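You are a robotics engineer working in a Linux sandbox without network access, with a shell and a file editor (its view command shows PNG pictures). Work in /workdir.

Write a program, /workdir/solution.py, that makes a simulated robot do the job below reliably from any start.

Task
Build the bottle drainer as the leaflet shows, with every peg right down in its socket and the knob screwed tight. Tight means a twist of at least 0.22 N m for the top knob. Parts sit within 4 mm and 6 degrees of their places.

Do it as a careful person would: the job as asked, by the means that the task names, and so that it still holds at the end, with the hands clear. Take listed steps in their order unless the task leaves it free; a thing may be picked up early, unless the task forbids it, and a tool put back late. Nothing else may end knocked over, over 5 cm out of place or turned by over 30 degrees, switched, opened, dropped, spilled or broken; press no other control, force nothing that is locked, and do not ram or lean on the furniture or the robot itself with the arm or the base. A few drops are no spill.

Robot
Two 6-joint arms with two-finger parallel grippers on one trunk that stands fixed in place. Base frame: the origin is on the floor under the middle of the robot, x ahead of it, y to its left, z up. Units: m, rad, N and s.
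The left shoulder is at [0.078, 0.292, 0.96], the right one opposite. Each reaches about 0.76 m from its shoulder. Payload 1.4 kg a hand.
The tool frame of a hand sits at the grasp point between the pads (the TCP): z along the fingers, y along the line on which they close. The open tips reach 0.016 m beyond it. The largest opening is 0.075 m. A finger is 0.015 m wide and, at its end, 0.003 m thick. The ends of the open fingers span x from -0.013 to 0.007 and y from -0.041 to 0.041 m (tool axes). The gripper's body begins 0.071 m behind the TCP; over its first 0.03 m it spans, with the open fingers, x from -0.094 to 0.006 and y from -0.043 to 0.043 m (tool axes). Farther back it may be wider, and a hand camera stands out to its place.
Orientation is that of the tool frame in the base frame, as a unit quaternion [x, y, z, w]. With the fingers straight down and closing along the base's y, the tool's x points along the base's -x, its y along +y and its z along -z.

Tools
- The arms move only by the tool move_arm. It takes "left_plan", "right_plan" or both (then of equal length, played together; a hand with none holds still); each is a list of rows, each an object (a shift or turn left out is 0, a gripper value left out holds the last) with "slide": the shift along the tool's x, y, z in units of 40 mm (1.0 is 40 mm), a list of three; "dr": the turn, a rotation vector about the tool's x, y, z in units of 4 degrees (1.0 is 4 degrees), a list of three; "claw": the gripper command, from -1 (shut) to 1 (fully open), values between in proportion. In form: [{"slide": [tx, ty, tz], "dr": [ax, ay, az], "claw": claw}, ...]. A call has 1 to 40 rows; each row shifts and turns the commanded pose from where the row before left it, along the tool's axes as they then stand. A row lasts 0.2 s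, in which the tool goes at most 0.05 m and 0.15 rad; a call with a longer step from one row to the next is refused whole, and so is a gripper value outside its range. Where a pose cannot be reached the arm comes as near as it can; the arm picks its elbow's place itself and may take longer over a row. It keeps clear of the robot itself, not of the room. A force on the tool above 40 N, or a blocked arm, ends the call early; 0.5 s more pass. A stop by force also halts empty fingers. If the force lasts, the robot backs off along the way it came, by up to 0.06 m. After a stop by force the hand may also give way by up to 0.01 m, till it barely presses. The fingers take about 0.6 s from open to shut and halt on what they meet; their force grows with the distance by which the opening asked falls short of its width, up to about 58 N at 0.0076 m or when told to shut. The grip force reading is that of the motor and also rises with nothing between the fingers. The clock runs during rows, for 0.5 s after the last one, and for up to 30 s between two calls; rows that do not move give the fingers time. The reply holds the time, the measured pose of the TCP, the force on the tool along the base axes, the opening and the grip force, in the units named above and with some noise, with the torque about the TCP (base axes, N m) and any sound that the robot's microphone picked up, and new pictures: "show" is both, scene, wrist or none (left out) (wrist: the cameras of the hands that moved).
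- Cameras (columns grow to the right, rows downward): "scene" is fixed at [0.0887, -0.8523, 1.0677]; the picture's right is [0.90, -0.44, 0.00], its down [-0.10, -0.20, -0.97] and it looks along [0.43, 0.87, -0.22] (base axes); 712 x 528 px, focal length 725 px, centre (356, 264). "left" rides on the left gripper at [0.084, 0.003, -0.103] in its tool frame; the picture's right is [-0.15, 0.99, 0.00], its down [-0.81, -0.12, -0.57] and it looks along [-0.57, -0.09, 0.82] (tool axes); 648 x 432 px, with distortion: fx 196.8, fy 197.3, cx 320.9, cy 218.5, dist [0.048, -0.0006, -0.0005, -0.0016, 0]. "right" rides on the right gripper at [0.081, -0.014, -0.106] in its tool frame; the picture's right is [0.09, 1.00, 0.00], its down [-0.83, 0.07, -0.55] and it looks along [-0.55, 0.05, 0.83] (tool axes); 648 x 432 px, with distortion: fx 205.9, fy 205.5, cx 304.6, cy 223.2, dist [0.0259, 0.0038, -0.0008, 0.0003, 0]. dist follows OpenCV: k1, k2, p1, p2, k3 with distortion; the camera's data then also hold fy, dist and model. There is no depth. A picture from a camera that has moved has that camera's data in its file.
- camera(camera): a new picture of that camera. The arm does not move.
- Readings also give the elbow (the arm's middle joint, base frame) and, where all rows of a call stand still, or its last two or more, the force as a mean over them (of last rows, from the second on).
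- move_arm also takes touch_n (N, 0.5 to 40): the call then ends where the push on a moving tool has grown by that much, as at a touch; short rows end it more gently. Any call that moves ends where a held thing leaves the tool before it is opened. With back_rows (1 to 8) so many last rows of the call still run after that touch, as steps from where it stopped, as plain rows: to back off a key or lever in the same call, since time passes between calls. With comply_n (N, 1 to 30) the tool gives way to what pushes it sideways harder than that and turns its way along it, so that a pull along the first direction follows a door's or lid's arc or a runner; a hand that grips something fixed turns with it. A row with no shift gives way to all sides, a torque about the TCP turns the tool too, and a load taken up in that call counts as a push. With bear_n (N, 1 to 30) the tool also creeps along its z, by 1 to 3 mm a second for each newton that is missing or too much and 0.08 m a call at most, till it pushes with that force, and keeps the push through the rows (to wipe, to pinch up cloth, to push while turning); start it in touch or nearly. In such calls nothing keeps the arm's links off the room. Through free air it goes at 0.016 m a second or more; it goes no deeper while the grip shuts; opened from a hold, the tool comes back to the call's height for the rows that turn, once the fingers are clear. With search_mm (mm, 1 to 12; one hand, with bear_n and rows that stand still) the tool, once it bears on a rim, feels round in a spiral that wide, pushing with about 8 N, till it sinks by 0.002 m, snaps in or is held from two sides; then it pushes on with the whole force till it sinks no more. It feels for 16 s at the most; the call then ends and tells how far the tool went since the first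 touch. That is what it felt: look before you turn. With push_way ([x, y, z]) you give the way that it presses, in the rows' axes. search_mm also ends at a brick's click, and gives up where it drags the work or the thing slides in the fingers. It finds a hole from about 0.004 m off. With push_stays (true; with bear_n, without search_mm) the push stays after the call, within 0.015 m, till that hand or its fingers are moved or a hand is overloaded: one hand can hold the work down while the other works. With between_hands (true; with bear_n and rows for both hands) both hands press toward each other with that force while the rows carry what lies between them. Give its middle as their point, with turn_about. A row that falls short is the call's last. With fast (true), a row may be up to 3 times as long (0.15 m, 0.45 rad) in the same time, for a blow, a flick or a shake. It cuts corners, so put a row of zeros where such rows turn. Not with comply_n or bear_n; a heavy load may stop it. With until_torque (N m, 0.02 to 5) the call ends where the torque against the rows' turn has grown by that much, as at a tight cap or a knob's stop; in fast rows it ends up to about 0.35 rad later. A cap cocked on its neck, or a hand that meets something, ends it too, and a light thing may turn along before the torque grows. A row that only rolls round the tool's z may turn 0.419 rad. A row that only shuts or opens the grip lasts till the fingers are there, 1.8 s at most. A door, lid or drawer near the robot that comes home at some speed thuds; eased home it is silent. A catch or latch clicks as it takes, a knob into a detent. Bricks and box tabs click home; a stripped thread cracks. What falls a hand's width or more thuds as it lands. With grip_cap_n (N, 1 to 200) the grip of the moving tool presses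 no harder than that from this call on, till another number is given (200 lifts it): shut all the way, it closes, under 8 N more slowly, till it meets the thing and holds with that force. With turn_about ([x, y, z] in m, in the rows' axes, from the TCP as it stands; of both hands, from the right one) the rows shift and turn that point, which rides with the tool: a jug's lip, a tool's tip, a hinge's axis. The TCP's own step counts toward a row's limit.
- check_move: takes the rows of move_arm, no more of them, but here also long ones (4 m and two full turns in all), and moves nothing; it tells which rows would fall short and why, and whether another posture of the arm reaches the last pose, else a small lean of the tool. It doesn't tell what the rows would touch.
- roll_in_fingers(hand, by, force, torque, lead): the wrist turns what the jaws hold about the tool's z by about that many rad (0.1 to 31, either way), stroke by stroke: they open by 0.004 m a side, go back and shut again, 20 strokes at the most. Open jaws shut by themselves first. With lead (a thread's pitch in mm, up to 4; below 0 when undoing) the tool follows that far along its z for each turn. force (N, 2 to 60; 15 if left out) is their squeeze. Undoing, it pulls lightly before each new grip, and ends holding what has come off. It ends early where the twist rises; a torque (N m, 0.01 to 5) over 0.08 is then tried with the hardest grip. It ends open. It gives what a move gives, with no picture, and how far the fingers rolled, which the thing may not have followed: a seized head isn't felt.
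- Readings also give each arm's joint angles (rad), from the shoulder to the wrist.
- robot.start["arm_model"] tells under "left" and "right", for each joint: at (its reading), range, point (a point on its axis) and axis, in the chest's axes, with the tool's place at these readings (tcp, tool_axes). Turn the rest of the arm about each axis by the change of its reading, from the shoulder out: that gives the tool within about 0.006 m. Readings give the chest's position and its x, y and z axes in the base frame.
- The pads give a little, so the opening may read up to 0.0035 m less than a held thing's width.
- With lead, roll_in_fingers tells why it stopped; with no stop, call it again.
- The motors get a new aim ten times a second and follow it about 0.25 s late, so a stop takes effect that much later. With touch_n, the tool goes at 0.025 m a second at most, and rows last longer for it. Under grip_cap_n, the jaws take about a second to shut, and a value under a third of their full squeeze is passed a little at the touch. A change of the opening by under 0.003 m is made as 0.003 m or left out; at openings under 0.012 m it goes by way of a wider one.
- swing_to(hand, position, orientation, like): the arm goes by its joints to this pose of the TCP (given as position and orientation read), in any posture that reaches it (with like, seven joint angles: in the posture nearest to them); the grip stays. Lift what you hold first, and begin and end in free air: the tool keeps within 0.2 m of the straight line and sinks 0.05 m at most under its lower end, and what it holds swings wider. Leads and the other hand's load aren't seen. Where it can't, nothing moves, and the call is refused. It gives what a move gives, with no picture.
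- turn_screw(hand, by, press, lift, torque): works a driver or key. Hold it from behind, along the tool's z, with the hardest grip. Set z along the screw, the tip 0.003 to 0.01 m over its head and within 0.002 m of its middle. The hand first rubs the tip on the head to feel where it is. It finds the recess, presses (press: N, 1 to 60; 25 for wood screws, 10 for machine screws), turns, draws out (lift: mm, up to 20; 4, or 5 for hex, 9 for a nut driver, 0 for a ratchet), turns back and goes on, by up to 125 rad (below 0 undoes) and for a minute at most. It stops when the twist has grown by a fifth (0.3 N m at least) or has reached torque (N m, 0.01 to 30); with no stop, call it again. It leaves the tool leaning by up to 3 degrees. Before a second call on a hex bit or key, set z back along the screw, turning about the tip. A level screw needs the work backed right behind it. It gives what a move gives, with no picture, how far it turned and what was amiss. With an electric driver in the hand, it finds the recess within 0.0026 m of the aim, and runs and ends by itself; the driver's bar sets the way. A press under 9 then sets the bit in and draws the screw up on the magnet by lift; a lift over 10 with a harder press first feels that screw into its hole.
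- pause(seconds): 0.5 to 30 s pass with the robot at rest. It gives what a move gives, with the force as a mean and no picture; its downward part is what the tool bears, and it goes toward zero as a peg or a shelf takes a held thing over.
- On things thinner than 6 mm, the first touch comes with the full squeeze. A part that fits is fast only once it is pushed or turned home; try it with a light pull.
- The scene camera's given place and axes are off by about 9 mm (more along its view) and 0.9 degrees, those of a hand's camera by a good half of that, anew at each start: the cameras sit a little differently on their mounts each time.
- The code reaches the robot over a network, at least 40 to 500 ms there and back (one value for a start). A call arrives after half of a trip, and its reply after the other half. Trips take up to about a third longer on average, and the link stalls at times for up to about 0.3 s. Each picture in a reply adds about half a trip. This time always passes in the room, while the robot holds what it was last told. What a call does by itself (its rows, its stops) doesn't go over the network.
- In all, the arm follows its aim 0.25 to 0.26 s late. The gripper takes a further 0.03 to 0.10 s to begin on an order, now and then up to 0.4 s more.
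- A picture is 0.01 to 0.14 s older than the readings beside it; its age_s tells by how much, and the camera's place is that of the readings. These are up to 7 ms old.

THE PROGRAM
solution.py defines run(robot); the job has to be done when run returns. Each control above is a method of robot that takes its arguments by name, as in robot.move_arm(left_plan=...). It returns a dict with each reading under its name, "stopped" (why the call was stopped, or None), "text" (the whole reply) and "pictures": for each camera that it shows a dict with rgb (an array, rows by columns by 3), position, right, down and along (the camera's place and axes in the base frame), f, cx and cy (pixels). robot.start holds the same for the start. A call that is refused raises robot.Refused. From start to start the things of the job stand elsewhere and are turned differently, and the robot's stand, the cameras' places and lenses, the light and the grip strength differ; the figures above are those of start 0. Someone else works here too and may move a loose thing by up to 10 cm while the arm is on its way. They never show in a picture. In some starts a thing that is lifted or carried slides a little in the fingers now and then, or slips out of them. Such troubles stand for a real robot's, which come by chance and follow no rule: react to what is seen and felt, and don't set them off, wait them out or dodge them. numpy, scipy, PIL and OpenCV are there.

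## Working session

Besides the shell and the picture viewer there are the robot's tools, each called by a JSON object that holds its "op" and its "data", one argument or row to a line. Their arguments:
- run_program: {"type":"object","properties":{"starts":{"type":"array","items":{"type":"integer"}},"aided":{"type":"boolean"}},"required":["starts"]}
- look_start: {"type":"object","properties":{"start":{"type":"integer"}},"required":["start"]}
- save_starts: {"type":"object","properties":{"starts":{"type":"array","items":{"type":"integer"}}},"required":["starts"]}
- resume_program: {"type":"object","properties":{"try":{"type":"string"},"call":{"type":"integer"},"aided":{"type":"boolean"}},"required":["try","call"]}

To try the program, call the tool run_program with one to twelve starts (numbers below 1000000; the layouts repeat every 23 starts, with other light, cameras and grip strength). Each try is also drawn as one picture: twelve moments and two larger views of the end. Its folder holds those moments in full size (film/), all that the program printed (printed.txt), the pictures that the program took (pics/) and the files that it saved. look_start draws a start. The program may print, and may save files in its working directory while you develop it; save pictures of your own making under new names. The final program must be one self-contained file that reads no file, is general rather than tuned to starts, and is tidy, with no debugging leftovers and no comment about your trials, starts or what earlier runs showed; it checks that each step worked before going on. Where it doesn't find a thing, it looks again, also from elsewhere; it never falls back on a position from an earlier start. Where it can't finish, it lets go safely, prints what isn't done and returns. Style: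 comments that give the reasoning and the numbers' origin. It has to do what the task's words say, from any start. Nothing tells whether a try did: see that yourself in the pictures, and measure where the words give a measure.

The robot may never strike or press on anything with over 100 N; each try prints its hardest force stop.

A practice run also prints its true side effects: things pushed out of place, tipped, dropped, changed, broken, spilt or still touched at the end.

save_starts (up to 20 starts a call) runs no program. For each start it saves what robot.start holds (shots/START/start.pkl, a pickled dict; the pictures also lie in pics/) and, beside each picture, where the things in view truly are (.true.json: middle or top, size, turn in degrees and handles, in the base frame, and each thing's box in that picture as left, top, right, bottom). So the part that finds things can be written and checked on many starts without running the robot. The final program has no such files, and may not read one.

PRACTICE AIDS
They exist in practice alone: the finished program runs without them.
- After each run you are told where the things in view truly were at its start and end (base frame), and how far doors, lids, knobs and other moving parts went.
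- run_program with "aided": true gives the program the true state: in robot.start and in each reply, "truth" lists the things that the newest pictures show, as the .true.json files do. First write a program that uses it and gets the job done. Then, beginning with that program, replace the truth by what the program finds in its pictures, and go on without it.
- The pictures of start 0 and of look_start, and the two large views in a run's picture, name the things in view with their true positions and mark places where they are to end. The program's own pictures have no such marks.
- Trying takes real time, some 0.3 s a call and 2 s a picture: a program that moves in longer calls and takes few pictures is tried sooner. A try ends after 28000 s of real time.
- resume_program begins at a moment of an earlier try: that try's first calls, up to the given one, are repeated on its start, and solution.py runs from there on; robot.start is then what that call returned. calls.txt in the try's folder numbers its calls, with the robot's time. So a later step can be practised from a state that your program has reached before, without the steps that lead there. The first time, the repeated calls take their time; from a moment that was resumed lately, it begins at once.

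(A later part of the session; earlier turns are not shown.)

```bash
cd /workdir && cat src/40_view.py src/50_kin.py src/55_bodies.py
```

```text
# ---------------------------------------------------------------- fitting shapes to pictures

class Belief:
    """All that the cameras measure (arm errors, table, scale, poses), as one Gaussian."""

    def __init__(self):
        self.x, self.P = np.zeros(0), np.zeros((0, 0))

    def add(self, sigma, mean=0.0):
        at = slice(len(self.x), len(self.x) + len(sigma))
        self.x = np.r_[self.x, np.zeros(len(sigma)) + mean]
        self.P = block_diag(self.P, np.diag(np.square(sigma)))
        return at

    def forget(self, at, keep=0.0):
        self.x[at] *= keep
        self.P[at] *= keep
        self.P[:, at] *= keep

    def loosen(self, at, spread):
        self.P[at, at] += spread @ spread.T

    def save(self):
        return self.x.copy(), self.P.copy()

    def restore(self, saved):
        self.x, self.P = saved[0].copy(), saved[1].copy()


def sample(image, px):
    if not px.size:
        return np.zeros(px.shape[:-1] + image.shape[2:], image.dtype)
    flat = px.reshape(len(px), -1, 2).astype(np.float32)
    out = cv2.remap(image, flat, None, cv2.INTER_LINEAR)
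    return out.reshape(px.shape[:-1] + image.shape[2:])


class View:
    """A picture freed of lens distortion, with its colour gradients."""

    def __init__(self, picture, camera):
        rgb = np.ascontiguousarray(picture['rgb'], np.uint8)
        self.camera, self.size = camera, np.array(rgb.shape[1::-1])
        self.f, self.centre = picture['f'], np.array([picture['cx'], picture['cy']])
        ideal = np.array([[self.f, 0, self.centre[0]], [0, self.f, self.centre[1]], [0, 0, 1]])
        lens = ideal.copy()
        lens[1, 1] = picture.get('fy', self.f)
        source = cv2.initUndistortRectifyMap(lens, np.array(picture.get('dist', np.zeros(5)), float),
                                             None, ideal, tuple(self.size), cv2.CV_32FC2)[0]
        self.rgb = cv2.remap(rgb, source, None, cv2.INTER_CUBIC, borderMode=cv2.BORDER_REPLICATE)
        self.valid = np.all((source > 2) & (source < self.size - 3), axis=2)
        self.smooth = cv2.GaussianBlur(self.rgb.astype(np.float32), (0, 0), 0.6)
        self.gx = cv2.Scharr(self.smooth, -1, 1, 0) / 32
        self.gy = cv2.Scharr(self.smooth, -1, 0, 1) / 32
        self.grain = max(0.8, float(np.percentile(norm(self.gx[::3, ::3]), 45)))
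        self.fields, self.report = {}, {}

    def project(self, X):
        return self.centre + self.f * X[..., :2] / np.maximum(X[..., 2:], 1e-3)

    def inside(self, px):
        ok = np.all((px > 2) & (px < self.size - 3), axis=-1)
        at = np.where(ok[..., None], px, 0).astype(int)
        return ok & self.valid[at[..., 1], at[..., 0]]

    def agreement(self, px, normal, blur):
        """How well the picture's edges at these pixels run across these normals: -1 to 1."""
        if blur not in self.fields:
            xx, yy, xy = ((a * b).sum(2) for a, b in
                          ((self.gx, self.gx), (self.gy, self.gy), (self.gx, self.gy)))
            field = np.dstack([xx - yy, 2 * xy]) / (xx + yy + (4 * self.grain) ** 2)[..., None]
            self.fields[blur] = cv2.GaussianBlur(field, (0, 0), blur) * self.valid[..., None]
        nx, ny = normal[..., 0], normal[..., 1]
        found = sample(self.fields[blur], px)
        return found[..., 0] * (nx * nx - ny * ny) + found[..., 1] * 2 * nx * ny

    def edges_near(self, px, normal, dark, reach):
        """The picture's edges across each point: their offsets in pixels and how clear they are."""
        offsets = np.arange(-reach - 1, reach + 1.1, 0.5)
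        at = np.clip(px[:, None] + offsets[:, None] * normal[:, None], 1, self.size - 2)
        gx, gy = sample(self.gx, at), sample(self.gy, at)
        nx, ny = normal.T[:, :, None, None]
        slope = gx * nx + gy * ny
        across, along = norm(slope), norm(gx * ny - gy * nx)[:, 1:-1]
        a, b, c = across[:, :-2], across[:, 1:-1], across[:, 2:]
        peak = (b > a) & (b >= c) & (~dark[:, None] | (slope.sum(2)[:, 1:-1] > 0))
        clarity = peak * b ** 2 / (b ** 2 + 4 * along ** 2 + (2.5 * self.grain) ** 2)
        # A weak ripple beside a strong edge is that edge's halo or shadow.
        clarity *= np.minimum(1, 2 * b / (cv2.dilate(b, np.ones((1, 11), np.uint8)) + 1e-6))
        return offsets[1:-1] + 0.25 * peak * (c - a) / np.maximum(2 * b - a - c, 1e-6), clarity


class Outline:
    """The edge points that some bodies should show in a view, and how each moves with its body."""

    def __init__(self, view, bodies, hiders):
        to_camera = inv(view.camera.pose())
        poses = [to_camera @ body.pose() for body in bodies]
        solids = {h: h.shape.placed(to_camera @ h.pose(), h.halo) for h in [*hiders, *bodies]}
        columns, self.whole = [], np.zeros(len(bodies))
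        for k, (body, T) in enumerate(zip(bodies, poses)):
            X, tangent, out, tag, facing = body.shape.edges(inv(T)[:3, 3])
            X = apply(T, X)
            px = view.project(X)
            step = view.project(X + body.shape.spacing * tangent @ T[:3, :3].T) - px
            # Points less than three pixels apart share their blur and count for less.
            weight = np.minimum(norm(step) / 3, 1)
            self.whole[k] = weight[facing].sum()
            i = np.flatnonzero(facing & (X[:, 2] > 0.02) & view.inside(px))
            # Its own solids are shrunk, or they would hide the points that lie on them.
            i = i[~hidden(X[i], merge({**solids, body: body.shape.placed(T, -0.4 * MM)}.values()))]
            normal = unit(step[i] @ [[0, 1], [-1, 0]])
            outward = view.project(X[i] + MM * out[i] @ T[:3, :3].T) - px[i]
            normal *= np.where((normal * outward).sum(1) < 0, -1, 1)[:, None]
            columns.append((X[i], px[i], normal, weight[i], tag[i] == DARK, np.full(len(i), k)))
        X, self.px, self.normal, self.weight, self.dark, self.owner = map(np.concatenate, zip(*columns))
        # Each body has seven unknowns: a twist about the camera, and how far blur swells its outline.
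        n = len(X)
        by_shift = np.concatenate([np.tile(view.f * np.eye(2), (n, 1, 1)),
                                   (view.centre - self.px)[..., None]], axis=2) / X[:, 2, None, None]
        flow = np.zeros((n, 2, len(bodies), 7))
        flow[np.arange(n), :, self.owner] = np.concatenate(
            [by_shift, np.cross(X[:, None], by_shift), self.normal[..., None]], axis=2)
        self.flow = flow.reshape(n, 2, 7 * len(bodies))
        self.across = np.einsum('nij,ni->nj', self.flow, self.normal)
        self.seen = self.total(1)

    def total(self, values):
        return np.bincount(self.owner, self.weight * values, len(self.whole))


class Fit:
    """Corrects the belief until the bodies' edges lie on the picture's (a robust Kalman update).

    Afterwards seen tells how much edge each body should show and support how much of it is there.
    """

    NOISE = 0.7     # pixels; wider than the scatter of an edge, since neighbours err together
    SLOP = np.r_[mm(0.15, 0.15, 0.3), 0.0006, 0.0006, 0.0006, 0.25]     # errors shared by a whole body

    def __init__(self, belief, view, bodies, hiders, span=35):
        prior, slop = belief.x.copy(), np.tile(self.SLOP, len(bodies)) ** 2
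        self.bodies, self.hits = bodies, np.zeros(len(bodies))
        own = np.zeros(len(slop))
        for reach in (None, 5, 3, 2):
            line = Outline(view, bodies, hiders)
            if line.seen.sum() < 3:
                belief.x = prior
                break
            H = self.coupling(view.camera, bodies)
            S = H @ belief.P @ H.T + np.diag(slop)
            if reach is None:
                belief.x = prior + belief.P @ H.T @ np.linalg.solve(S, self.scan(view, line, S, span))
                continue
            offsets, clarity = view.edges_near(line.px, line.normal, line.dark, reach)
            mean, twists = H @ (prior - belief.x), own
            for spread in np.array([0.6, 0.5, 0.4, 0.35, 0.35]) * reach:
                found, trust = self.match(offsets, clarity, line.across @ twists, spread)
                JW = line.across.T * line.weight * trust / max(self.NOISE, 0.5 * spread) ** 2
                information = JW @ line.across
                gain = inv(np.eye(len(S)) + information @ S)
                pull = gain @ (JW @ (found - line.across @ mean))
                twists = mean + S @ pull
            belief.x, own = prior + belief.P @ H.T @ pull, slop * pull
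        else:
            P = belief.P - belief.P @ H.T @ gain @ information @ H @ belief.P
            belief.P = (P + P.T) / 2
            self.hits = line.total(self.match(offsets, clarity, line.across @ twists, 0.8)[1])
        self.seen, self.whole = line.seen, line.whole
        self.support = self.hits / np.maximum(self.seen, 4)
        self.score = self.hits.sum() / max(self.seen.sum(), 4)

    @staticmethod
    def coupling(camera, bodies):
        """How each body's twist about the camera depends on the belief."""
        T = camera.pose()
        # A change of scale about the camera itself doesn't show, so only its shift is left.
        A = np.vstack([np.c_[adjoint(inv(T)), np.r_[T[:3, 3] @ T[:3, :3], 0, 0, 0]], np.zeros(7)])
        motion = camera.motion()
        return np.vstack([A @ (body.motion() - motion) for body in bodies])

    @staticmethod
    def match(offsets, clarity, expected, spread):
        trust = clarity * np.exp(-0.5 * ((offsets - expected[:, None]) / spread) ** 2)
        best = np.arange(len(trust)), trust.argmax(1)
        return offsets[best], trust[best]

    @staticmethod
    def scan(view, line, S, span):
        """Tries a grid over the least certain ways in which the outline can move; gives the best twists."""
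        i = np.searchsorted(np.cumsum(line.weight), (np.arange(200) + 0.5) / 200 * line.weight.sum())
        root = np.linalg.cholesky(S)
        modes = root @ np.linalg.svd(line.across[i] @ root, full_matrices=False)[2][:4].T
        flow = line.flow[i] @ modes
        sigma = np.percentile(np.abs(line.across[i] @ modes), 85, axis=0) + 1e-6
        step = 2.0
        while np.prod(1 + 2 * (np.minimum(3 * sigma, span) // step)) > 9000:
            step += 0.5
        grid = np.array(list(itertools.product(*(np.arange(-k, k + 1) for k in np.minimum(3 * sigma, span) // step))))
        grid *= step / sigma
        if len(grid) == 1:
            return np.zeros(len(S))
        px = line.px[i] + (grid @ flow.reshape(-1, 4).T).reshape(len(grid), -1, 2)
        score = view.agreement(px, line.normal[i], 0.6 * step).mean(1) - 0.002 * norm(grid) ** 2
        return modes @ grid[score.argmax()]


# ---------------------------------------------------------------- arm kinematics
# Lengths and joint ranges are those of robot.start["arm_model"]. side is -1 for the left arm and
# +1 for the right one, which mirrors it. The functions take one posture or a whole array of them.

LOW = np.array([-2.583, -1.536, 0.42, -1.536, 0.035, -2.059])   # a straighter elbow can lock
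HIGH = np.array([3.019, 2.059, 3.054, 1.536, 3.107, 2.059])
UPPER_ARM, FOREARM, WRIST, CRANK = 0.264, 0.2522, 0.074, 0.2402
TOOL = np.array([0.044, 0, 0.1663])
LEVER = np.array([0.6, 0.6, 0.5, 0.25, 0.2, 0.15])      # about how far each joint is from the hand
STIFFNESS = np.array([80, 80, 80, 10, 10, 10])          # N m/rad: the torque read per rad of lag


def shoulder(side):
    return np.array([0.06, -0.3 * side, 0.96])


def hinge(axis, angle, at=(0, 0, 0)):
    T = np.empty(np.shape(angle) + (4, 4))
    T[...] = shift(at)
    i, k = (axis + 1) % 3, (axis + 2) % 3
    T[..., i, i] = T[..., k, k] = np.cos(angle)
    T[..., k, i] = np.sin(angle)
    T[..., i, k] = -T[..., k, i]
    return T


def frames(side, q):
    """The poses of the six links and of the tool."""
    q = np.moveaxis(np.asarray(q), -1, 0)
    steps = (hinge(2, side * q[0], shoulder(side)), hinge(1, q[1], 0.02 * EX),
             hinge(1, q[2] - CRANK, UPPER_ARM * EZ), hinge(1, q[3] + CRANK, FOREARM * EZ),
             hinge(0, side * (q[4] - np.pi / 2), WRIST * EZ), hinge(2, side * q[5]), shift(TOOL))
    return list(itertools.accumulate(steps, np.matmul))


def fk(side, q):
    return frames(side, q)[6]


def ik(side, T):
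    """Joint angles for a tool pose; NaN where it is out of reach."""
    R = T[..., :3, :3]
    W = T[..., :3, 3] - R @ TOOL - shoulder(side)
    heading = np.arctan2(W[..., 1], W[..., 0])
    M = hinge(2, -heading)[..., :3, :3] @ R
    pitch = np.arctan2(M[..., 0, 2], M[..., 2, 2]) % (2 * np.pi)
    r = norm(W[..., :2]) - 0.02 - WRIST * np.sin(pitch)
    z = W[..., 2] - WRIST * np.cos(pitch)
    with np.errstate(invalid='ignore'):
        bend = np.arccos((r * r + z * z - UPPER_ARM ** 2 - FOREARM ** 2) / (2 * UPPER_ARM * FOREARM))
    lean = np.arctan2(r, z) - np.arctan2(FOREARM * np.sin(bend), UPPER_ARM + FOREARM * np.cos(bend))
    return np.stack([side * heading, lean, bend + CRANK, pitch - lean - bend - CRANK,
                     np.pi / 2 - side * np.arcsin(np.clip(M[..., 1, 2], -1, 1)),
                     side * np.arctan2(M[..., 1, 0], M[..., 1, 1])], axis=-1)


def leeway(q):
    """How far the posture is from the nearest joint limit; negative beyond it or out of reach."""
    return np.nan_to_num(np.minimum(q - LOW, HIGH - q).min(-1), nan=-1.0)


def screws(side, F):
    """The twist (shift at the base's origin, then turn) of each joint, as columns."""
    axes = np.array([sign * T[:3, k] for T, k, sign in zip(F, (2, 1, 1, 1, 0, 2), (side, 1, 1, 1, side, side))])
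    return np.vstack([np.cross([T[:3, 3] for T in F[:6]], axes).T, axes.T])


def weight_torques(side, F):
    """The torque of the arm's own weight about each joint, from rough masses of a light arm."""
    masses = ((1.4, (0, 0, 0.13)), (1.0, (0, 0, 0.125)), (0.46, (-0.04, 0, 0.06)),
              (0.4, (0, 0, 0.01)), (0.7, (0, 0, 0.07)))
    S, torques = screws(side, F), np.zeros(6)
    for link, (mass, centre) in enumerate(masses, 1):
        weight = -9.81 * mass * EZ
        torques[:link + 1] += np.r_[weight, np.cross(apply(F[link], centre), weight)] @ S[:, :link + 1]
    return torques


# ---------------------------------------------------------------- clearances

def link_shape(a, b, r):
    s = Shape()
    s.beads(a, b, r)
    s.rod(r, -r, norm(b - a) + r, pose(swing(EZ, b - a), a), sides=8)
    return s


LINKS = {1: link_shape(mm(0, 0, 170), mm(0, 0, 264), 0.048),        # upper arm
         2: link_shape(mm(-50, 0, 30), mm(0, 0, 252), 0.042),       # forearm
         3: link_shape(mm(-45, 0, 30), mm(-55, 0, 74), 0.038)}      # wrist motor


def body_shape():
    """The shelf that carries both arms, and the mast behind it."""
    s = Shape()
    s.box((-0.11, -0.46, 0.80), (0.165, 0.46, 0.885))
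    s.box((-0.12, -0.05, 0.80), (0.0, 0.05, 1.8))
    for side in (-1, 1):
        s.rod(0.06, -0.1, 0.05, shift(shoulder(side)))
    return s


BODY = body_shape().placed(np.eye(4))


def carry(T, balls):
    """Balls moved by one pose or by each of an array of poses."""
    X = balls[:, :3] @ np.swapaxes(T[..., :3, :3], -1, -2) + T[..., None, :3, 3]
    return np.concatenate([X, np.broadcast_to(balls[:, 3:], X.shape[:-1] + (1,))], axis=-1)


def distances(A, B):
    """Gaps between each ball of A (any leading shape) and each of B."""
    a, b = A[..., :3], B[:, :3]
    squared = (a * a).sum(-1)[..., None] + (b * b).sum(-1) - 2 * a @ b.T
    return np.sqrt(np.maximum(squared, 0)) - A[..., 3:] - B[:, 3]


def gaps(balls, solids, enough):
    """For each ball its gap to the nearest solid, up to enough."""
    planes, bounds = solids
    flat = balls.reshape(-1, 4)
    out = np.full(len(flat), enough)
    for first in range(0, len(flat), 4000):
        part = flat[first:first + 4000]
        i, k = np.nonzero(distances(part, bounds) < enough)
        beyond = (planes[k, :, :3] @ part[i, :3, None])[..., 0] + planes[k, :, 3]
        np.minimum.at(out, first + i, beyond.max(1, initial=-1) - part[i, 3])
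    return out.reshape(balls.shape[:-1])


# ---------------------------------------------------------------- what the belief describes
# Each body has pose(), and motion(): how that pose depends on the belief, as seven rows (shift at
# the base's origin, turn, change of scale about that origin).

class Table:
    def __init__(self, belief):
        # First guesses only (a usual table, parts of nominal size); the pictures give both.
        self.belief, self.at, self.scale_at = belief, belief.add([0.025], 0.72), belief.add([0.05], 1.0)

    @property
    def height(self):
        return self.belief.x[self.at][0]

    @property
    def scale(self):
        return self.belief.x[self.scale_at][0]

    def pose(self):
        return shift(self.height * EZ)

    def motion(self):
        M = np.zeros((7, len(self.belief.x)))
        M[2, self.at] = 1
        return M


def spread(across, along, tilt, yaw):
    """Standard deviations of a pose: mm across and along z, degrees of tilt and about z."""
    return np.r_[mm(across, across, along), np.array([tilt, tilt, yaw]) * DEG]


class Thing:
    """A part that stands on the table, sits on another part or is held by a hand: its parent."""

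    halo = 0.5 * MM

    def __init__(self, table, name):
        self.table, self.belief, self.name, self.shape = table, table.belief, name, SHAPES[name]
        self.at, self.parent, self.local = self.belief.add(np.zeros(6)), None, np.eye(4)
        self.lost = False       # a picture has shown that it isn't where it is believed to be

    def put(self, parent, local, sigma, pivot=None):
        self.parent, self.local = parent, local
        self.belief.forget(self.at)
        self.loosen(sigma, pivot)

    def loosen(self, sigma, pivot=None):
        """Adds doubt, in the parent's axes; the turns are about the pivot, or about its own foot."""
        arm = np.zeros(3) if pivot is None else pivot - self.in_parent()[:3, 3]
        self.belief.loosen(self.at, adjoint(shift(arm)) * sigma)

    def face(self, yaw, sigma):
        """Sets its turn about the parent's z anew."""
        self.local = pose(rot(yaw * EZ), self.local[:3, 3])
        self.belief.forget(self.at.stop - 1)
        self.loosen(np.r_[np.zeros(5), sigma])

    def pass_to(self, parent):
        """Gives it a new parent where it is, keeping what is known of its pose."""
        T, before = self.pose(), self.motion()
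        self.parent, self.local = parent, rigid(inv(parent.pose()) @ T)
        self.belief.x[self.at] = 0
        after = self.motion()
        own, after[:, self.at] = after[:6, self.at].copy(), 0
        A, P = np.linalg.solve(own, (before - after)[:6]), self.belief.P
        P[self.at] = A @ P
        P[:, self.at] = P @ A.T

    @property
    def base(self):
        """The table or the hand that bears it in the end; None while it isn't found."""
        return self.parent.base if isinstance(self.parent, Thing) else self.parent

    def rides_on(self, other):
        return self is other or isinstance(self.parent, Thing) and self.parent.rides_on(other)

    def in_parent(self):
        x = self.belief.x[self.at]
        return pose(rot(x[3:]) @ self.local[:3, :3], self.local[:3, 3] + x[:3])

    def pose(self):
        T = self.parent.pose() @ self.in_parent()
        return T if isinstance(self.parent, Thing) else T @ zoom(self.table.scale)

    def motion(self):
        M, foot = self.parent.motion(), self.pose()[:3, 3]
        M[:6, self.at] = adjoint(pose(rigid(self.parent.pose())[:3, :3], foot))
        if not isinstance(self.parent, Thing):
            M[:, self.table.scale_at.start] = np.r_[-foot, 0, 0, 0, 1] / self.table.scale
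        return M


class Hand:
    """Where a hand truly is: its motors' angles plus the errors that the pictures reveal.

    The sizes of these errors come from fitting this model to pictures taken in many postures.
    """

    FLEX = np.array([0, 0.86, 0.4, 5.5, 14, 0]) * 1e-3      # rad per N m of the arm's own weight
    PLAY = np.array([2.4, 0.7, 0.2, 0.3, 0.7, 0.8]) * 1e-3  # rad that a link trails its motor
    WOBBLE = np.array([0.8, 1.0, 1.0, 1.8, 1.8, 1.8]) * 1e-3    # what is left, changing with the posture
    halo = 1.5 * MM

    def __init__(self, belief, side):
        self.belief, self.side = belief, side
        self.offsets = belief.add([0.006, 0.008, 0.008, 0.04, 0.02, 0.04])
        self.footing = belief.add([0.008, 0.003, 0.003, 0.005, 0.008, 0], [0, 0, 0, 0, -0.015, 0])
        self.wobble = belief.add(self.WOBBLE)
        self.motors, self.drive, self.gap = np.zeros(6), np.zeros(6), OPEN
        self.sag, self.known = np.zeros(6), (None, None)

    def moved(self, motors, drive):
        """Takes new motor angles, and the way (-1 to 1) in which each motor leans on its link."""
        keep = 0.97 * np.exp(-np.abs(motors - self.motors).sum() / 0.8)
        self.belief.forget(self.wobble, keep)
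        self.belief.loosen(self.wobble, np.diag(self.WOBBLE) * np.sqrt(1 - keep ** 2))
        self.motors, self.drive, self.sag = motors, drive, self.flex(motors)

    def loosen(self):
        self.belief.loosen(self.wobble, np.diag(6 * self.WOBBLE))

    def flex(self, q):
        return self.FLEX * weight_torques(self.side, frames(self.side, q))

    @property
    def shape(self):
        return hand_shape(int(round(self.gap / MM)))

    @property
    def error(self):
        return self.belief.x[self.offsets] + self.belief.x[self.wobble]

    @property
    def q(self):
        return self.motors + self.error + self.sag - self.PLAY * self.drive

    def stand(self):
        at = shift(shoulder(self.side))
        return at @ nudge(self.belief.x[self.footing]) @ inv(at)

    def frames(self, q=None):
        if q is not None:
            stand = self.stand()
            return [stand @ T for T in frames(self.side, q)]
        key = self.q.tobytes() + self.belief.x[self.footing].tobytes()
        if self.known[0] != key:
            self.known = key, self.frames(self.q)
        return self.known[1]

    def pose(self):
        return self.frames()[6]

    def solve(self, T):
        return ik(self.side, inv(self.stand()) @ T)

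    def leeway(self, q):
        return leeway(q - self.error - self.sag)

    def motion(self):
        M = np.zeros((7, len(self.belief.x)))
        M[:6, self.offsets] = M[:6, self.wobble] = screws(self.side, self.frames())
        M[:6, self.footing] = adjoint(shift(shoulder(self.side)))
        return M


class Limb:
    """A shape that rides on a link of an arm."""

    halo = 0.0

    def __init__(self, hand, link, shape):
        self.hand, self.link, self.shape, self.motion = hand, link, shape, hand.motion

    def pose(self):
        return self.hand.frames()[self.link]


class Camera:
    """A hand's camera; it sits some millimetres and tenths of a degree off its stated place."""

    def __init__(self, hand, picture):
        self.hand, self.at = hand, hand.belief.add([0.003, 0.003, 0.005, 0.005, 0.005, 0.005])
        axes = Rotation.from_matrix(np.array([picture[k] for k in ('right', 'down', 'along')]).T)
        self.mount = inv(fk(hand.side, hand.motors)) @ pose(axes.as_matrix(), picture['position'])
        # Its housing, and the bar that carries it from the gripper's motor.
        lens, root = self.mount[:3, 3], mm(-14, 0, -110)
        housing = lens - 12 * MM * self.mount[:3, 2]
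        self.shape = Shape()
        self.shape.box(housing - 18 * MM, housing + 18 * MM)
        self.shape.solid([p + mm(0, y, z) for p in (root, housing) for y in (-9, 9) for z in (-9, 9)])
        self.shape.beads(root, housing, 9 * MM)
        self.shape.beads(housing, housing, 24 * MM)

    def pose(self):
        return self.hand.pose() @ self.mount @ nudge(self.hand.belief.x[self.at])

    def motion(self):
        M = self.hand.motion()
        M[:6, self.at] = adjoint(self.pose())
        return M
```

```bash
cd /workdir && cat src/60_scene.py src/70_arm.py src/75_space.py
```

```text
# ---------------------------------------------------------------- finding and following things

WORK_REACH = 0.82       # no part farther than this from both shoulders can be taken
STANDING = spread(60, 0.15, 0.05, 12)       # on the table, anywhere near
IN_RACK = spread(0.3, 0.3, 0.5, 0)


def colour_masks(view, grey):
    """Which pixels have which material's colour, judged against the grey of the table.

    Taking ratios to the table removes the camera's colour cast and the strength of the light.
    """
    r, g, b = np.moveaxis(np.log((view.smooth + 10) / (grey + 10)), 2, 0)
    light, warm = (r + g + b) / 3, r - b
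    plain = (np.abs(warm) < 0.3) & (np.abs(r - g) < 0.2) & (np.abs(b - g) < 0.25)
    wood = (warm > 0.22) & (r - g > 0.03) & (r - g < 0.6) & (g - b > 0.1)
    return {'red hub': r - g > 0.65, 'green hub': (g - r > 0.22) & (g - b > 0.12),
            'dish': plain & (light > 0.35), 'knob': plain & (light < -0.45),
            'rack': wood & (light > -1.0), 'peg': wood & (light > -0.4), 'spacer': wood & (light > -0.5),
            'table': plain & (np.abs(warm) < 0.18) & (light > -0.7) & (light < 0.3)}


def templates(name):
    """The ways a thing may stand, each with points inside it and points on the table around it."""
    ring = Shape.ring(12)
    if name == 'dish':
        return [(np.eye(4), np.vstack([0.05 * ring, 0.095 * ring]) + 0.02 * EZ, 0.14 * ring + 0.02 * EZ)]
    if name == 'rack':
        top = np.array([mm(x, y, 28) for x in (0, -36, 36) for y in (0, -56, -28, 28, 56)])
        around = np.clip(ring * 0.12, mm(-62, -82, 0), mm(62, 82, 0)) + 0.014 * EZ
        return [(T, apply(T, top), apply(T, around)) for T in hinge(2, np.arange(0, 180, 15) * DEG)]
    core = SHAPES[name].balls[:, :3]
    if name in MOUTHS:
        return [(T, apply(T, core), 0.07 * ring + 0.02 * EZ) for T in hinge(2, np.arange(0, 60, 15) * DEG)]
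    core = np.vstack([core, *(p + 0.009 * ring[::3] for p in core)])
    return [(np.eye(4), core, 0.034 * ring + 0.015 * EZ)]


def enough(thing):
    """The share of its edges that a thing shows at the least; a hub's own faces differ little in shade."""
    return 0.34 if thing.name in MOUTHS else 0.47


class Scene:
    """The things of the job and where they are believed to be."""

    def __init__(self):
        self.belief = Belief()
        self.table = Table(self.belief)
        names = ['dish', 'green hub', 'red hub', 'spacer', 'knob'] + ['rack'] * 2 + ['peg'] * 12
        self.things = [Thing(self.table, name) for name in names]
        self.dish, self.green, self.red, self.spacer, self.knob = self.things[:5]
        self.racks, self.pegs = self.things[5:7], self.things[7:]
        for k, peg in enumerate(self.pegs):
            peg.put(self.racks[k // 6], RACK_HOLES[k % 6], IN_RACK)
        self.cameras, self.surveyed = [], False
        x, y = np.mgrid[0.17:0.88:0.006, -0.72:0.72:0.006].reshape(2, -1)
        self.cells = np.c_[x, y, 0 * x][np.hypot(x - 0.06, np.abs(y) - 0.3) < WORK_REACH]

    def known(self):
        return [t for t in self.things if t.base]

    def group(self, thing):
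        return [t for t in self.things if t.rides_on(thing)]

    def hiders(self, view):
        """All that can block a camera's view."""
        other = next(c for c in self.cameras if c is not view.camera)
        limbs = [Limb(other.hand, k, shape) for k, shape in [*LINKS.items(), (6, other.shape)]]
        return [view.camera.hand, other.hand, *limbs, *self.known()]

    def fit(self, view, things, span=35):
        return Fit(self.belief, view, things, self.hiders(view), span)

    def in_view(self, view, things):
        if not things:
            return []
        return [t for t, seen in zip(things, Outline(view, things, self.hiders(view)).seen) if seen > 3]

    def follow(self, view):
        """Corrects the belief by a picture, and notes in the view how well each thing shows in it.

        Gives the amount of edge that fits.
        """
        things, before = self.in_view(view, self.known()), self.belief.save()
        view.report = {}
        while things:
            fit = self.fit(view, things)
            view.report.update(zip(things, zip(fit.hits, fit.seen, fit.whole)))
            # What isn't where it should be must not pull the rest off.
            there = [t for t in things if self.support(view, t) > 0.3 and self.support(view, self.root(t)) > 0.33]
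            if len(there) == len(things) and fit.score > 0.4:
                return fit.hits.sum()
            self.belief.restore(before)
            things = there if len(there) < len(things) else []
        return 0.0

    def second_try(self, view, before, hits, loosen):
        """Fits a view again from an earlier belief with more doubt, and keeps that if it fits much better."""
        first, report = self.belief.save(), view.report
        self.belief.restore(before)
        loosen()
        if self.follow(view) < 1.08 * hits + 5:
            self.belief.restore(first)
            view.report = report
        log(1, '   second try', view.report is not report)

    @staticmethod
    def root(thing):
        return Scene.root(thing.parent) if isinstance(thing.parent, Thing) else thing

    def tally(self, view, thing):
        return np.sum([view.report.get(t, (0, 0, 0)) for t in self.group(thing)], axis=0)

    def support(self, view, thing):
        """The share of a thing's expected edges, and of those of what it bears, that the view has."""
        hits, seen, _ = self.tally(view, thing)
        return hits / max(seen, 4)

    def shows(self, view, thing, least=None):
        """True if the view shows the thing where it is believed to be, False if not, None if it can't tell."""
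        _, seen, whole = self.tally(view, thing)
        if seen < 12 or seen < min(0.4 * whole, 80):
            return None
        return bool(self.support(view, thing) > (least or enough(thing)))

    def update(self, view):
        """Follows the known things in a picture and searches it for those that are missing."""
        standing = [t for t in self.things if t.parent is self.table]
        for thing in standing:
            thing.loosen(spread(0.2, 0, 0, 0.1))       # so that an early error doesn't stay for good
        before, hits = self.belief.save(), self.follow(view)
        found, expected, _ = sum((self.tally(view, t) for t in standing), np.zeros(3))
        if found < 0.55 * expected:
            self.second_try(view, before, hits, view.camera.hand.loosen)
        for thing in standing:
            if self.shows(view, thing) is not None:
                thing.lost = not self.shows(view, thing, 0.3)
        self.search(view, [t for t in self.things if not t.parent
                           or t in standing and (t.lost or self.shows(view, t) is False)])

    def unexplained(self, view, skip):
        """Colour masks of the picture, and a mask of what no hand and no known thing covers."""
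        to_camera = inv(view.camera.pose())
        px = np.mgrid[0:view.size[0]:3, 0:view.size[1]:3].T + 1.0
        rays = np.dstack([(px - view.centre) / view.f, np.ones(px.shape[:2])])
        solids = merge(h.shape.placed(to_camera @ h.pose(), 3 * MM) for h in self.hiders(view) if h not in skip)
        free = ~hidden(2 * rays.reshape(-1, 3), solids).reshape(px.shape[:2])
        free = cv2.resize(free.astype(np.uint8), tuple(view.size), interpolation=cv2.INTER_NEAREST) & view.valid
        cells = self.cells[::7]
        cells = cells[(np.abs(cells[:, 0] - 0.55) < 0.22) & (np.abs(cells[:, 1]) < 0.55)]
        px = view.project(apply(to_camera @ self.table.pose(), cells))
        px = px[sample(free, px) > 0]
        grey = np.median(sample(view.smooth, px) if len(px) > 20 else view.smooth.reshape(-1, 3), axis=0)
        return colour_masks(view, grey), free

    def candidates(self, view, name, masks, free, ways):
        """The poses at which the colours suggest such a thing: a few at each of the likeliest places."""
        to_camera = inv(view.camera.pose()) @ self.table.pose()
        layers = (np.dstack([masks[name], masks['table'], free]) & free[..., None]).astype(np.float32)

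        def share(cells, points):
            return sample(layers, view.project(apply(to_camera, cells[:, None] + points))).mean(1).T

        scores = np.zeros((len(ways), len(self.cells)))
        for score, (_, core, around) in zip(scores, ways):
            i = share(self.cells, core[::len(core) // 4])[0] > 0.35
            (inner, _, shown), (outer, table, open_) = share(self.cells[i], core), share(self.cells[i], around)
            score[i] = inner / np.maximum(shown, 0.7) - outer / np.maximum(open_, 0.3) - (table < 0.15)
        for _ in range(4):
            near = norm(self.cells - self.cells[scores.max(0).argmax()]) < norm(ways[0][2]).min()
            local = scores * near
            for k in np.argsort(-local.max(1))[:6]:
                if local[k].max() > max(0.4, local.max() - 0.25):
                    yield local[k].max(), shift(self.cells[local[k].argmax()]) @ ways[k][0]
            scores[:, near] = 0

    def find(self, view, thing, masks, free):
        """Searches a picture for a thing by its colour, and accepts it if its outline fits there too."""
        group, before, was = self.group(thing), self.belief.save(), (thing.parent, thing.local)
        best = None
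        for colour, T in self.candidates(view, thing.name, masks, free, templates(thing.name)):
            thing.put(self.table, T, STANDING)
            fit = self.fit(view, group, span=12 if thing is self.dish else 8)
            merit = fit.score + 0.2 * colour
            shown = fit.seen.sum() > max(10, 0.65 * Outline(view, group, []).seen.sum(), 0.35 * fit.whole.sum())
            log(2, '   cand', thing.name, T[:2, 3], round(colour, 2), round(fit.score, 2), fit.seen.sum().round(), shown)
            if shown and fit.score > enough(thing) + 0.07 and (best is None or merit > best[0]):
                best = merit, T, self.belief.save(), fit
            self.belief.restore(before)
        thing.parent, thing.local = was
        if best:
            _, thing.local, after, fit = best
            thing.parent, thing.lost = self.table, False
            self.belief.restore(after)
            view.report.update(zip(group, zip(fit.hits, fit.seen, fit.whole)))
            log(1, '   found', thing.name, thing.pose()[:2, 3], round(fit.score, 2))
        return bool(best)

    def search(self, view, wanted):
        """Looks for these things in a picture, the large ones first."""
        wanted, masks = sorted(wanted, key=lambda t: list(SHAPES).index(t.name)), None
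        for thing in list(wanted):
            masks = masks or self.unexplained(view, [t for t in self.things if self.root(t) in wanted])
            if self.find(view, thing, *masks):
                wanted.remove(thing)
                masks = None


# ---------------------------------------------------------------- driving an arm

class Trouble(Exception):
    """A step went otherwise than planned."""


def wrench(force, point, torque=(0, 0, 0)):
    """A force through a point, and a torque, as force and moment about the base's origin."""
    return np.r_[force, np.cross(point, force) + torque]


class Arm:
    """Leads a hand through true postures, making up for its errors, friction and softness.

    Each motor is a spring between its aim and its angle. So the aim has to lead by the friction,
    and by the give under any force that the hand is to exert; what it leads by beyond that tells
    the force that the hand meets.
    """

    FRICTION = np.array([4, 14, 10, 12, 7, 6]) * 1e-3   # rad that a moving motor usually trails by
    ROW = 0.044, 0.14       # m and rad: a little under what move_arm allows in a row

    def __init__(self, robot, belief, name, side):
        self.robot, self.name, self.side, self.hand = robot, name, side, Hand(belief, side)
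        # How far each aim has to lead: a bias, and friction either way. Both change with posture and load.
        self.lead = np.c_[np.zeros(6), self.FRICTION]
        self.doubt = self.FRICTION[:, None, None] ** 2 * np.diag([0.25, 0.1])
        self.aim, self.give, self.opening = self.motors(robot.start), np.zeros(6), OPEN
        self.read(robot.start)
        self.camera = Camera(self.hand, robot.start['pictures'][name])

    def motors(self, reply):
        """The motors' angles; they come rounded to 0.1 degree, and the TCP's reading refines them."""
        q = np.delete(reply[f'{self.name}_joint angles'], 2)
        F = frames(self.side, q)
        J = (adjoint(shift(-F[6][:3, 3])) @ screws(self.side, F))[:3]
        return q + J.T @ np.linalg.solve(J @ J.T + 0.02 * np.eye(3), reply[f'{self.name}_position'] - F[6][:3, 3])

    def read(self, reply):
        motors = self.motors(reply)
        way = min(1, norm(motors - self.hand.motors))
        self.doubt += way * self.FRICTION[:, None, None] ** 2 * np.diag([0.25, 0.04])
        self.hand.moved(motors, np.tanh((self.aim - motors) / 0.002))
        self.hand.gap = max(0.0, reply[f'{self.name}_finger_gap'])

    def relax(self):
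        """Sets the aim to where the arm is; after a stop this also makes the aim known again."""
        self.aim, self.give = np.clip(self.hand.motors, LOW + 0.01, HIGH - 0.01), np.zeros(6)
        T = fk(self.side, self.aim)
        try:
            self.read(self.robot.swing_to(hand=self.name, position=T[:3, 3].tolist(),
                                          orientation=Rotation.from_matrix(T[:3, :3]).as_quat().tolist(),
                                          like=np.insert(self.aim, 2, 0).tolist()))
        except self.robot.Refused as why:
            print(f'The {self.name} arm could not be set to its reading: {why}')

    def aims(self, path, wrenches):
        """The aims that take the hand through these postures while it exerts these wrenches."""
        back, forth = (self.lead @ [[1, 1], [-1, 1]]).T
        at, lead = self.hand.q, np.clip(self.aim - self.give - self.hand.motors, back, forth)
        for q, load in zip(path, np.broadcast_to(wrenches, (len(path), 6))):
            wanted = np.where(q > at, forth, back)
            at, lead = q, wanted + (lead - wanted) * np.exp(-np.abs(q - at) / 0.001)
            self.give = load @ screws(self.side, frames(self.side, q)) / STIFFNESS
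            ahead, motors = lead + self.give, q - self.hand.error
            aim = motors - self.hand.flex(motors) + Hand.PLAY * np.tanh(ahead / 0.002) + ahead
            yield np.clip(aim, LOW - [0, 0, 0.1, 0, 0, 0] + 0.008, HIGH - 0.008)

    def rows(self, start, end):
        """The rows of move_arm from one aim to the next."""
        for n in itertools.count(1):
            T = fk(self.side, np.linspace(start, end, n + 1))
            steps = [(D[:3, 3], rotvec(D)) for D in inv(T[:-1]) @ T[1:]]
            if np.all(norm(np.array(steps)) < self.ROW):
                return [{'slide': (p / 0.04).tolist(), 'dr': (r / (4 * DEG)).tolist()} for p, r in steps]

    def play(self, path, wrenches=np.zeros(6), opening=None, free=False):
        """Runs through true postures. A move in free air also shows how great the friction is now."""
        rows = []
        for aim in self.aims(path, wrenches):
            rows += self.rows(self.aim, aim)
            self.aim = aim
        rows.append({'slide': [0, 0, 0]})
        if opening is not None:
            self.opening, rows[0]['claw'] = opening, float(2 * opening / OPEN - 1)
        for first in range(0, len(rows), 40):
            reply = self.robot.move_arm(**{f'{self.name}_plan': rows[first:first + 40]})
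            self.read(reply)
            if reply['stopped'] or 'out of reach' in reply['text']:
                self.relax()
                raise Trouble(f'the {self.name} arm stopped short ({reply["stopped"] or "out of reach"})')
        if free:
            last = path[-1] - path[max(0, len(path) - 4)]
            self.learn(np.sign(last) * (np.abs(last) > 0.003))

    def learn(self, ways):
        """Updates the leads (a Kalman filter for each joint) after a free move that ended going these ways."""
        lag = self.aim - self.give - self.hand.motors
        log(3, 'LAG', self.side, *self.hand.motors.round(3), *ways, *(lag * 1e3).round(1), self.hand.gap, *((self.lead[:, 0] + ways * self.lead[:, 1]) * 1e3).round(1))
        for j in np.flatnonzero(ways):
            h, most = np.array([1, ways[j]]), 2 * self.FRICTION[j]
            gain = self.doubt[j] @ h / (h @ self.doubt[j] @ h + 0.002 ** 2)
            self.lead[j] += gain * np.clip(lag[j] - h @ self.lead[j], -most, most)
            self.lead[j, 1] = np.clip(self.lead[j, 1], most / 6, most)
            self.doubt[j] -= np.outer(gain, h @ self.doubt[j])

    def line(self, T, step):
        """The postures along the straight way to a pose, about this far apart."""
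        start = self.hand.pose()
        move, spin = T[:3, 3] - start[:3, 3], rotvec(T @ inv(start))
        n = int(np.ceil((norm(move) + 0.1 * norm(spin)) / step + 1e-6))
        path = self.hand.solve(np.array([pose(rot(k * spin) @ start[:3, :3], start[:3, 3] + k * move)
                                         for k in np.arange(1, n + 1) / n]))
        if self.hand.leeway(path).min() < -0.03:
            raise Trouble(f"the way is beyond the {self.name} arm's reach")
        return path

    def slide(self, T, step=6 * MM, **how):
        self.play(self.line(T, step), **how)

    def jaws(self, opening):
        """Opens or shuts the fingers, with the arm bearing on nothing."""
        self.play([self.hand.q] * 3, opening=opening)

    def strain(self):
        """The motors' torques in N m, friction included."""
        return STIFFNESS * (self.aim - self.hand.motors)

    def view(self):
        return View(self.robot.camera(camera=self.name)['pictures'][self.name], self.camera)


# ---------------------------------------------------------------- planning moves

DOWN = turn(np.pi * EY)     # the hand pointing straight down, with its camera toward the robot


def slant(heading, pitch):
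    """The hand turned to a heading, with its fingers raised forward from straight down by pitch."""
    return hinge(2, heading) @ hinge(1, -np.asarray(pitch)) @ DOWN


class Space:
    """The room that one arm has, with its fingers so far open and with what it holds."""

    MARGIN = 18 * MM        # on the way from one place to another
    LEEWAY = 0.05           # rad kept from the joints' limits

    def __init__(self, scene, arm, opening=None, ignore=(), alone=False):
        self.hand = arm.hand
        things = [t for t in scene.known() if t not in ignore]
        other = next(c for c in scene.cameras if c is not arm.camera)
        limbs = [Limb(other.hand, k, s) for k, s in [*LINKS.items(), (6, other.shape), (6, other.hand.shape)]]
        self.solids = merge([BODY, *(limb.shape.placed(limb.pose(), 15 * MM) for limb in limbs if not alone),
                             *(t.shape.placed(t.pose()) for t in things if t.base is not arm.hand)])
        gap = max(arm.hand.gap, arm.opening) if opening is None else opening
        held = [carry(inv(arm.hand.pose()) @ t.pose(), t.shape.balls) for t in things if t.base is arm.hand]
        self.balls = np.vstack([hand_shape(int(round(gap / MM))).balls, arm.camera.shape.balls, *held])
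        # Until the table has been surveyed, the arm stays above the height of the post.
        self.floor = scene.table.height + (0 if scene.surveyed else 0.245)

    def spheres(self, q):
        F = self.hand.frames(q)
        return np.concatenate([carry(F[6], self.balls), *(carry(F[k], s.balls) for k, s in LINKS.items())], axis=-2)

    def clearance(self, q):
        B = self.spheres(q)
        return np.minimum(gaps(B, self.solids, 0.03), B[..., 2] - B[..., 3] - self.floor).min(-1)

    def cost(self, poses, least=4 * MM):
        """Rates rows of poses that belong together: the nearer a limit or a thing the worse, inf if barred."""
        q = self.hand.solve(poses)
        room = self.hand.leeway(q).min(-1)
        ok = room > self.LEEWAY
        clear, cost = self.clearance(q[ok]).min(-1, initial=1), np.full(room.shape, np.inf)
        twisted = norm(q[ok][:, 0, 4:] - [np.pi / 2, 0]) ** 2
        cost[ok] = np.where(clear > least, 0.25 * twisted + 2 * np.exp(-room[ok] / 0.1)
                            + 3 * np.exp(-np.maximum(clear, 0) / 0.006), np.inf)
        return cost

    def route(self, goal):
        """Postures along a clear way to a posture: the shortest through a net of raised stopovers."""
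        start, rng = self.hand.q, np.random.default_rng(0)
        ends = np.array([start, goal])
        at_ends = self.clearance(ends)
        # Beyond the work stand the leaflet, bottles and a wall: no stopover lies farther out than need be.
        farthest = max(0.56, norm(self.spheres(ends)[..., :2] - shoulder(self.hand.side)[:2]).max() + 0.02)

        def between(a, b, step):
            return np.linspace(a, b, 2 + int(norm((b - a) * LEVER) / step))[1:]

        def clear(q):
            # Near either end there is only as much room as that end leaves.
            need = (at_ends - 2 * MM + 0.15 * norm((q[:, None] - ends) * LEVER)).min(1)
            return self.clearance(q) > np.minimum(need, self.MARGIN)

        for count, scatter in ((0, 0), (60, 0.12), (200, 0.35)):
            stops = start + np.clip(rng.uniform(-0.2, 1.2, (count, 1)), 0, 1) * (goal - start)
            stops += rng.uniform(0, 3 * scatter, (count, 2)) @ [[0, -1, 0, 0.5, 0, 0], [0, -0.3, -1, 0.8, 0, 0]]
            stops += rng.normal(0, scatter, (count, 6)) * [0.6, 0.3, 0.3, 1, 1, 1]
            stops = stops[self.hand.leeway(stops) > self.LEEWAY]
            out = norm(self.spheres(stops)[..., :2] - shoulder(self.hand.side)[:2]).max(1, initial=0)
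            nodes = np.vstack([ends, stops[clear(stops) & (out < farthest)]])
            length, passed = norm((nodes[:, None] - nodes) * LEVER) + 0.03, set()
            for _ in range(150):
                total, towards = dijkstra(length, indices=1, return_predecessors=True)
                if np.isinf(total[0]):
                    break
                legs = [(0, towards[0])]
                while legs[-1][1] != 1:
                    legs.append((legs[-1][1], towards[legs[-1][1]]))
                for a, b in legs:
                    if (a, b) not in passed and not clear(between(nodes[a], nodes[b], 0.01)).all():
                        length[a, b] = length[b, a] = np.inf
                        break
                    passed.add((a, b))
                else:
                    path = np.vstack([start, *(between(nodes[a], nodes[b], 0.035) for a, b in legs)])
                    return np.vstack([path[1:-1], path[-1] + 0.3 * (path[-2] - path[-1]), goal])
        raise Trouble('there is no clear way for the arm')

    def viewpoint(self, camera, point, distance, pitch, aside=0.0):
        """A posture from which the camera sees a point, as near to the view asked for as can be."""
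        to_point = point - shoulder(self.hand.side)
        turned, tilted, farther, skewed = np.array(list(itertools.product(
            np.arange(-60, 61, 20) * DEG, np.arange(-30, 46, 15) * DEG, (1, 1.25, 1.6, 2.1), (-0.5, 0, 0.5)))).T
        T = slant(np.arctan2(to_point[1], to_point[0]) + aside + turned, pitch + tilted)
        # The part of the picture that the fingers leave free lies a little off the tool's z.
        sight = distance * farther[:, None] * unit([-0.22, 0, 0.97] + skewed[:, None] * EY)
        T[:, :3, 3] = point - (T[:, :3, :3] @ (camera.mount[:3, 3] + sight)[..., None])[..., 0]
        cost = self.cost(T[:, None], self.MARGIN) + 2 * turned ** 2 + 3 * tilted ** 2 + 3 * np.log(farther) + skewed ** 2
        planes, bounds = self.solids
        for k in np.argsort(cost)[:np.isfinite(cost).sum()]:
            eye = apply(T[k], camera.mount[:3, 3])
            short = (point - eye) * (1 - 0.06 / norm(point - eye))
            if not hidden(short[None], (planes @ shift(eye), bounds - [*eye, 0]))[0]:
                return self.hand.solve(T[k])
        raise Trouble('there is no place to look from')
```

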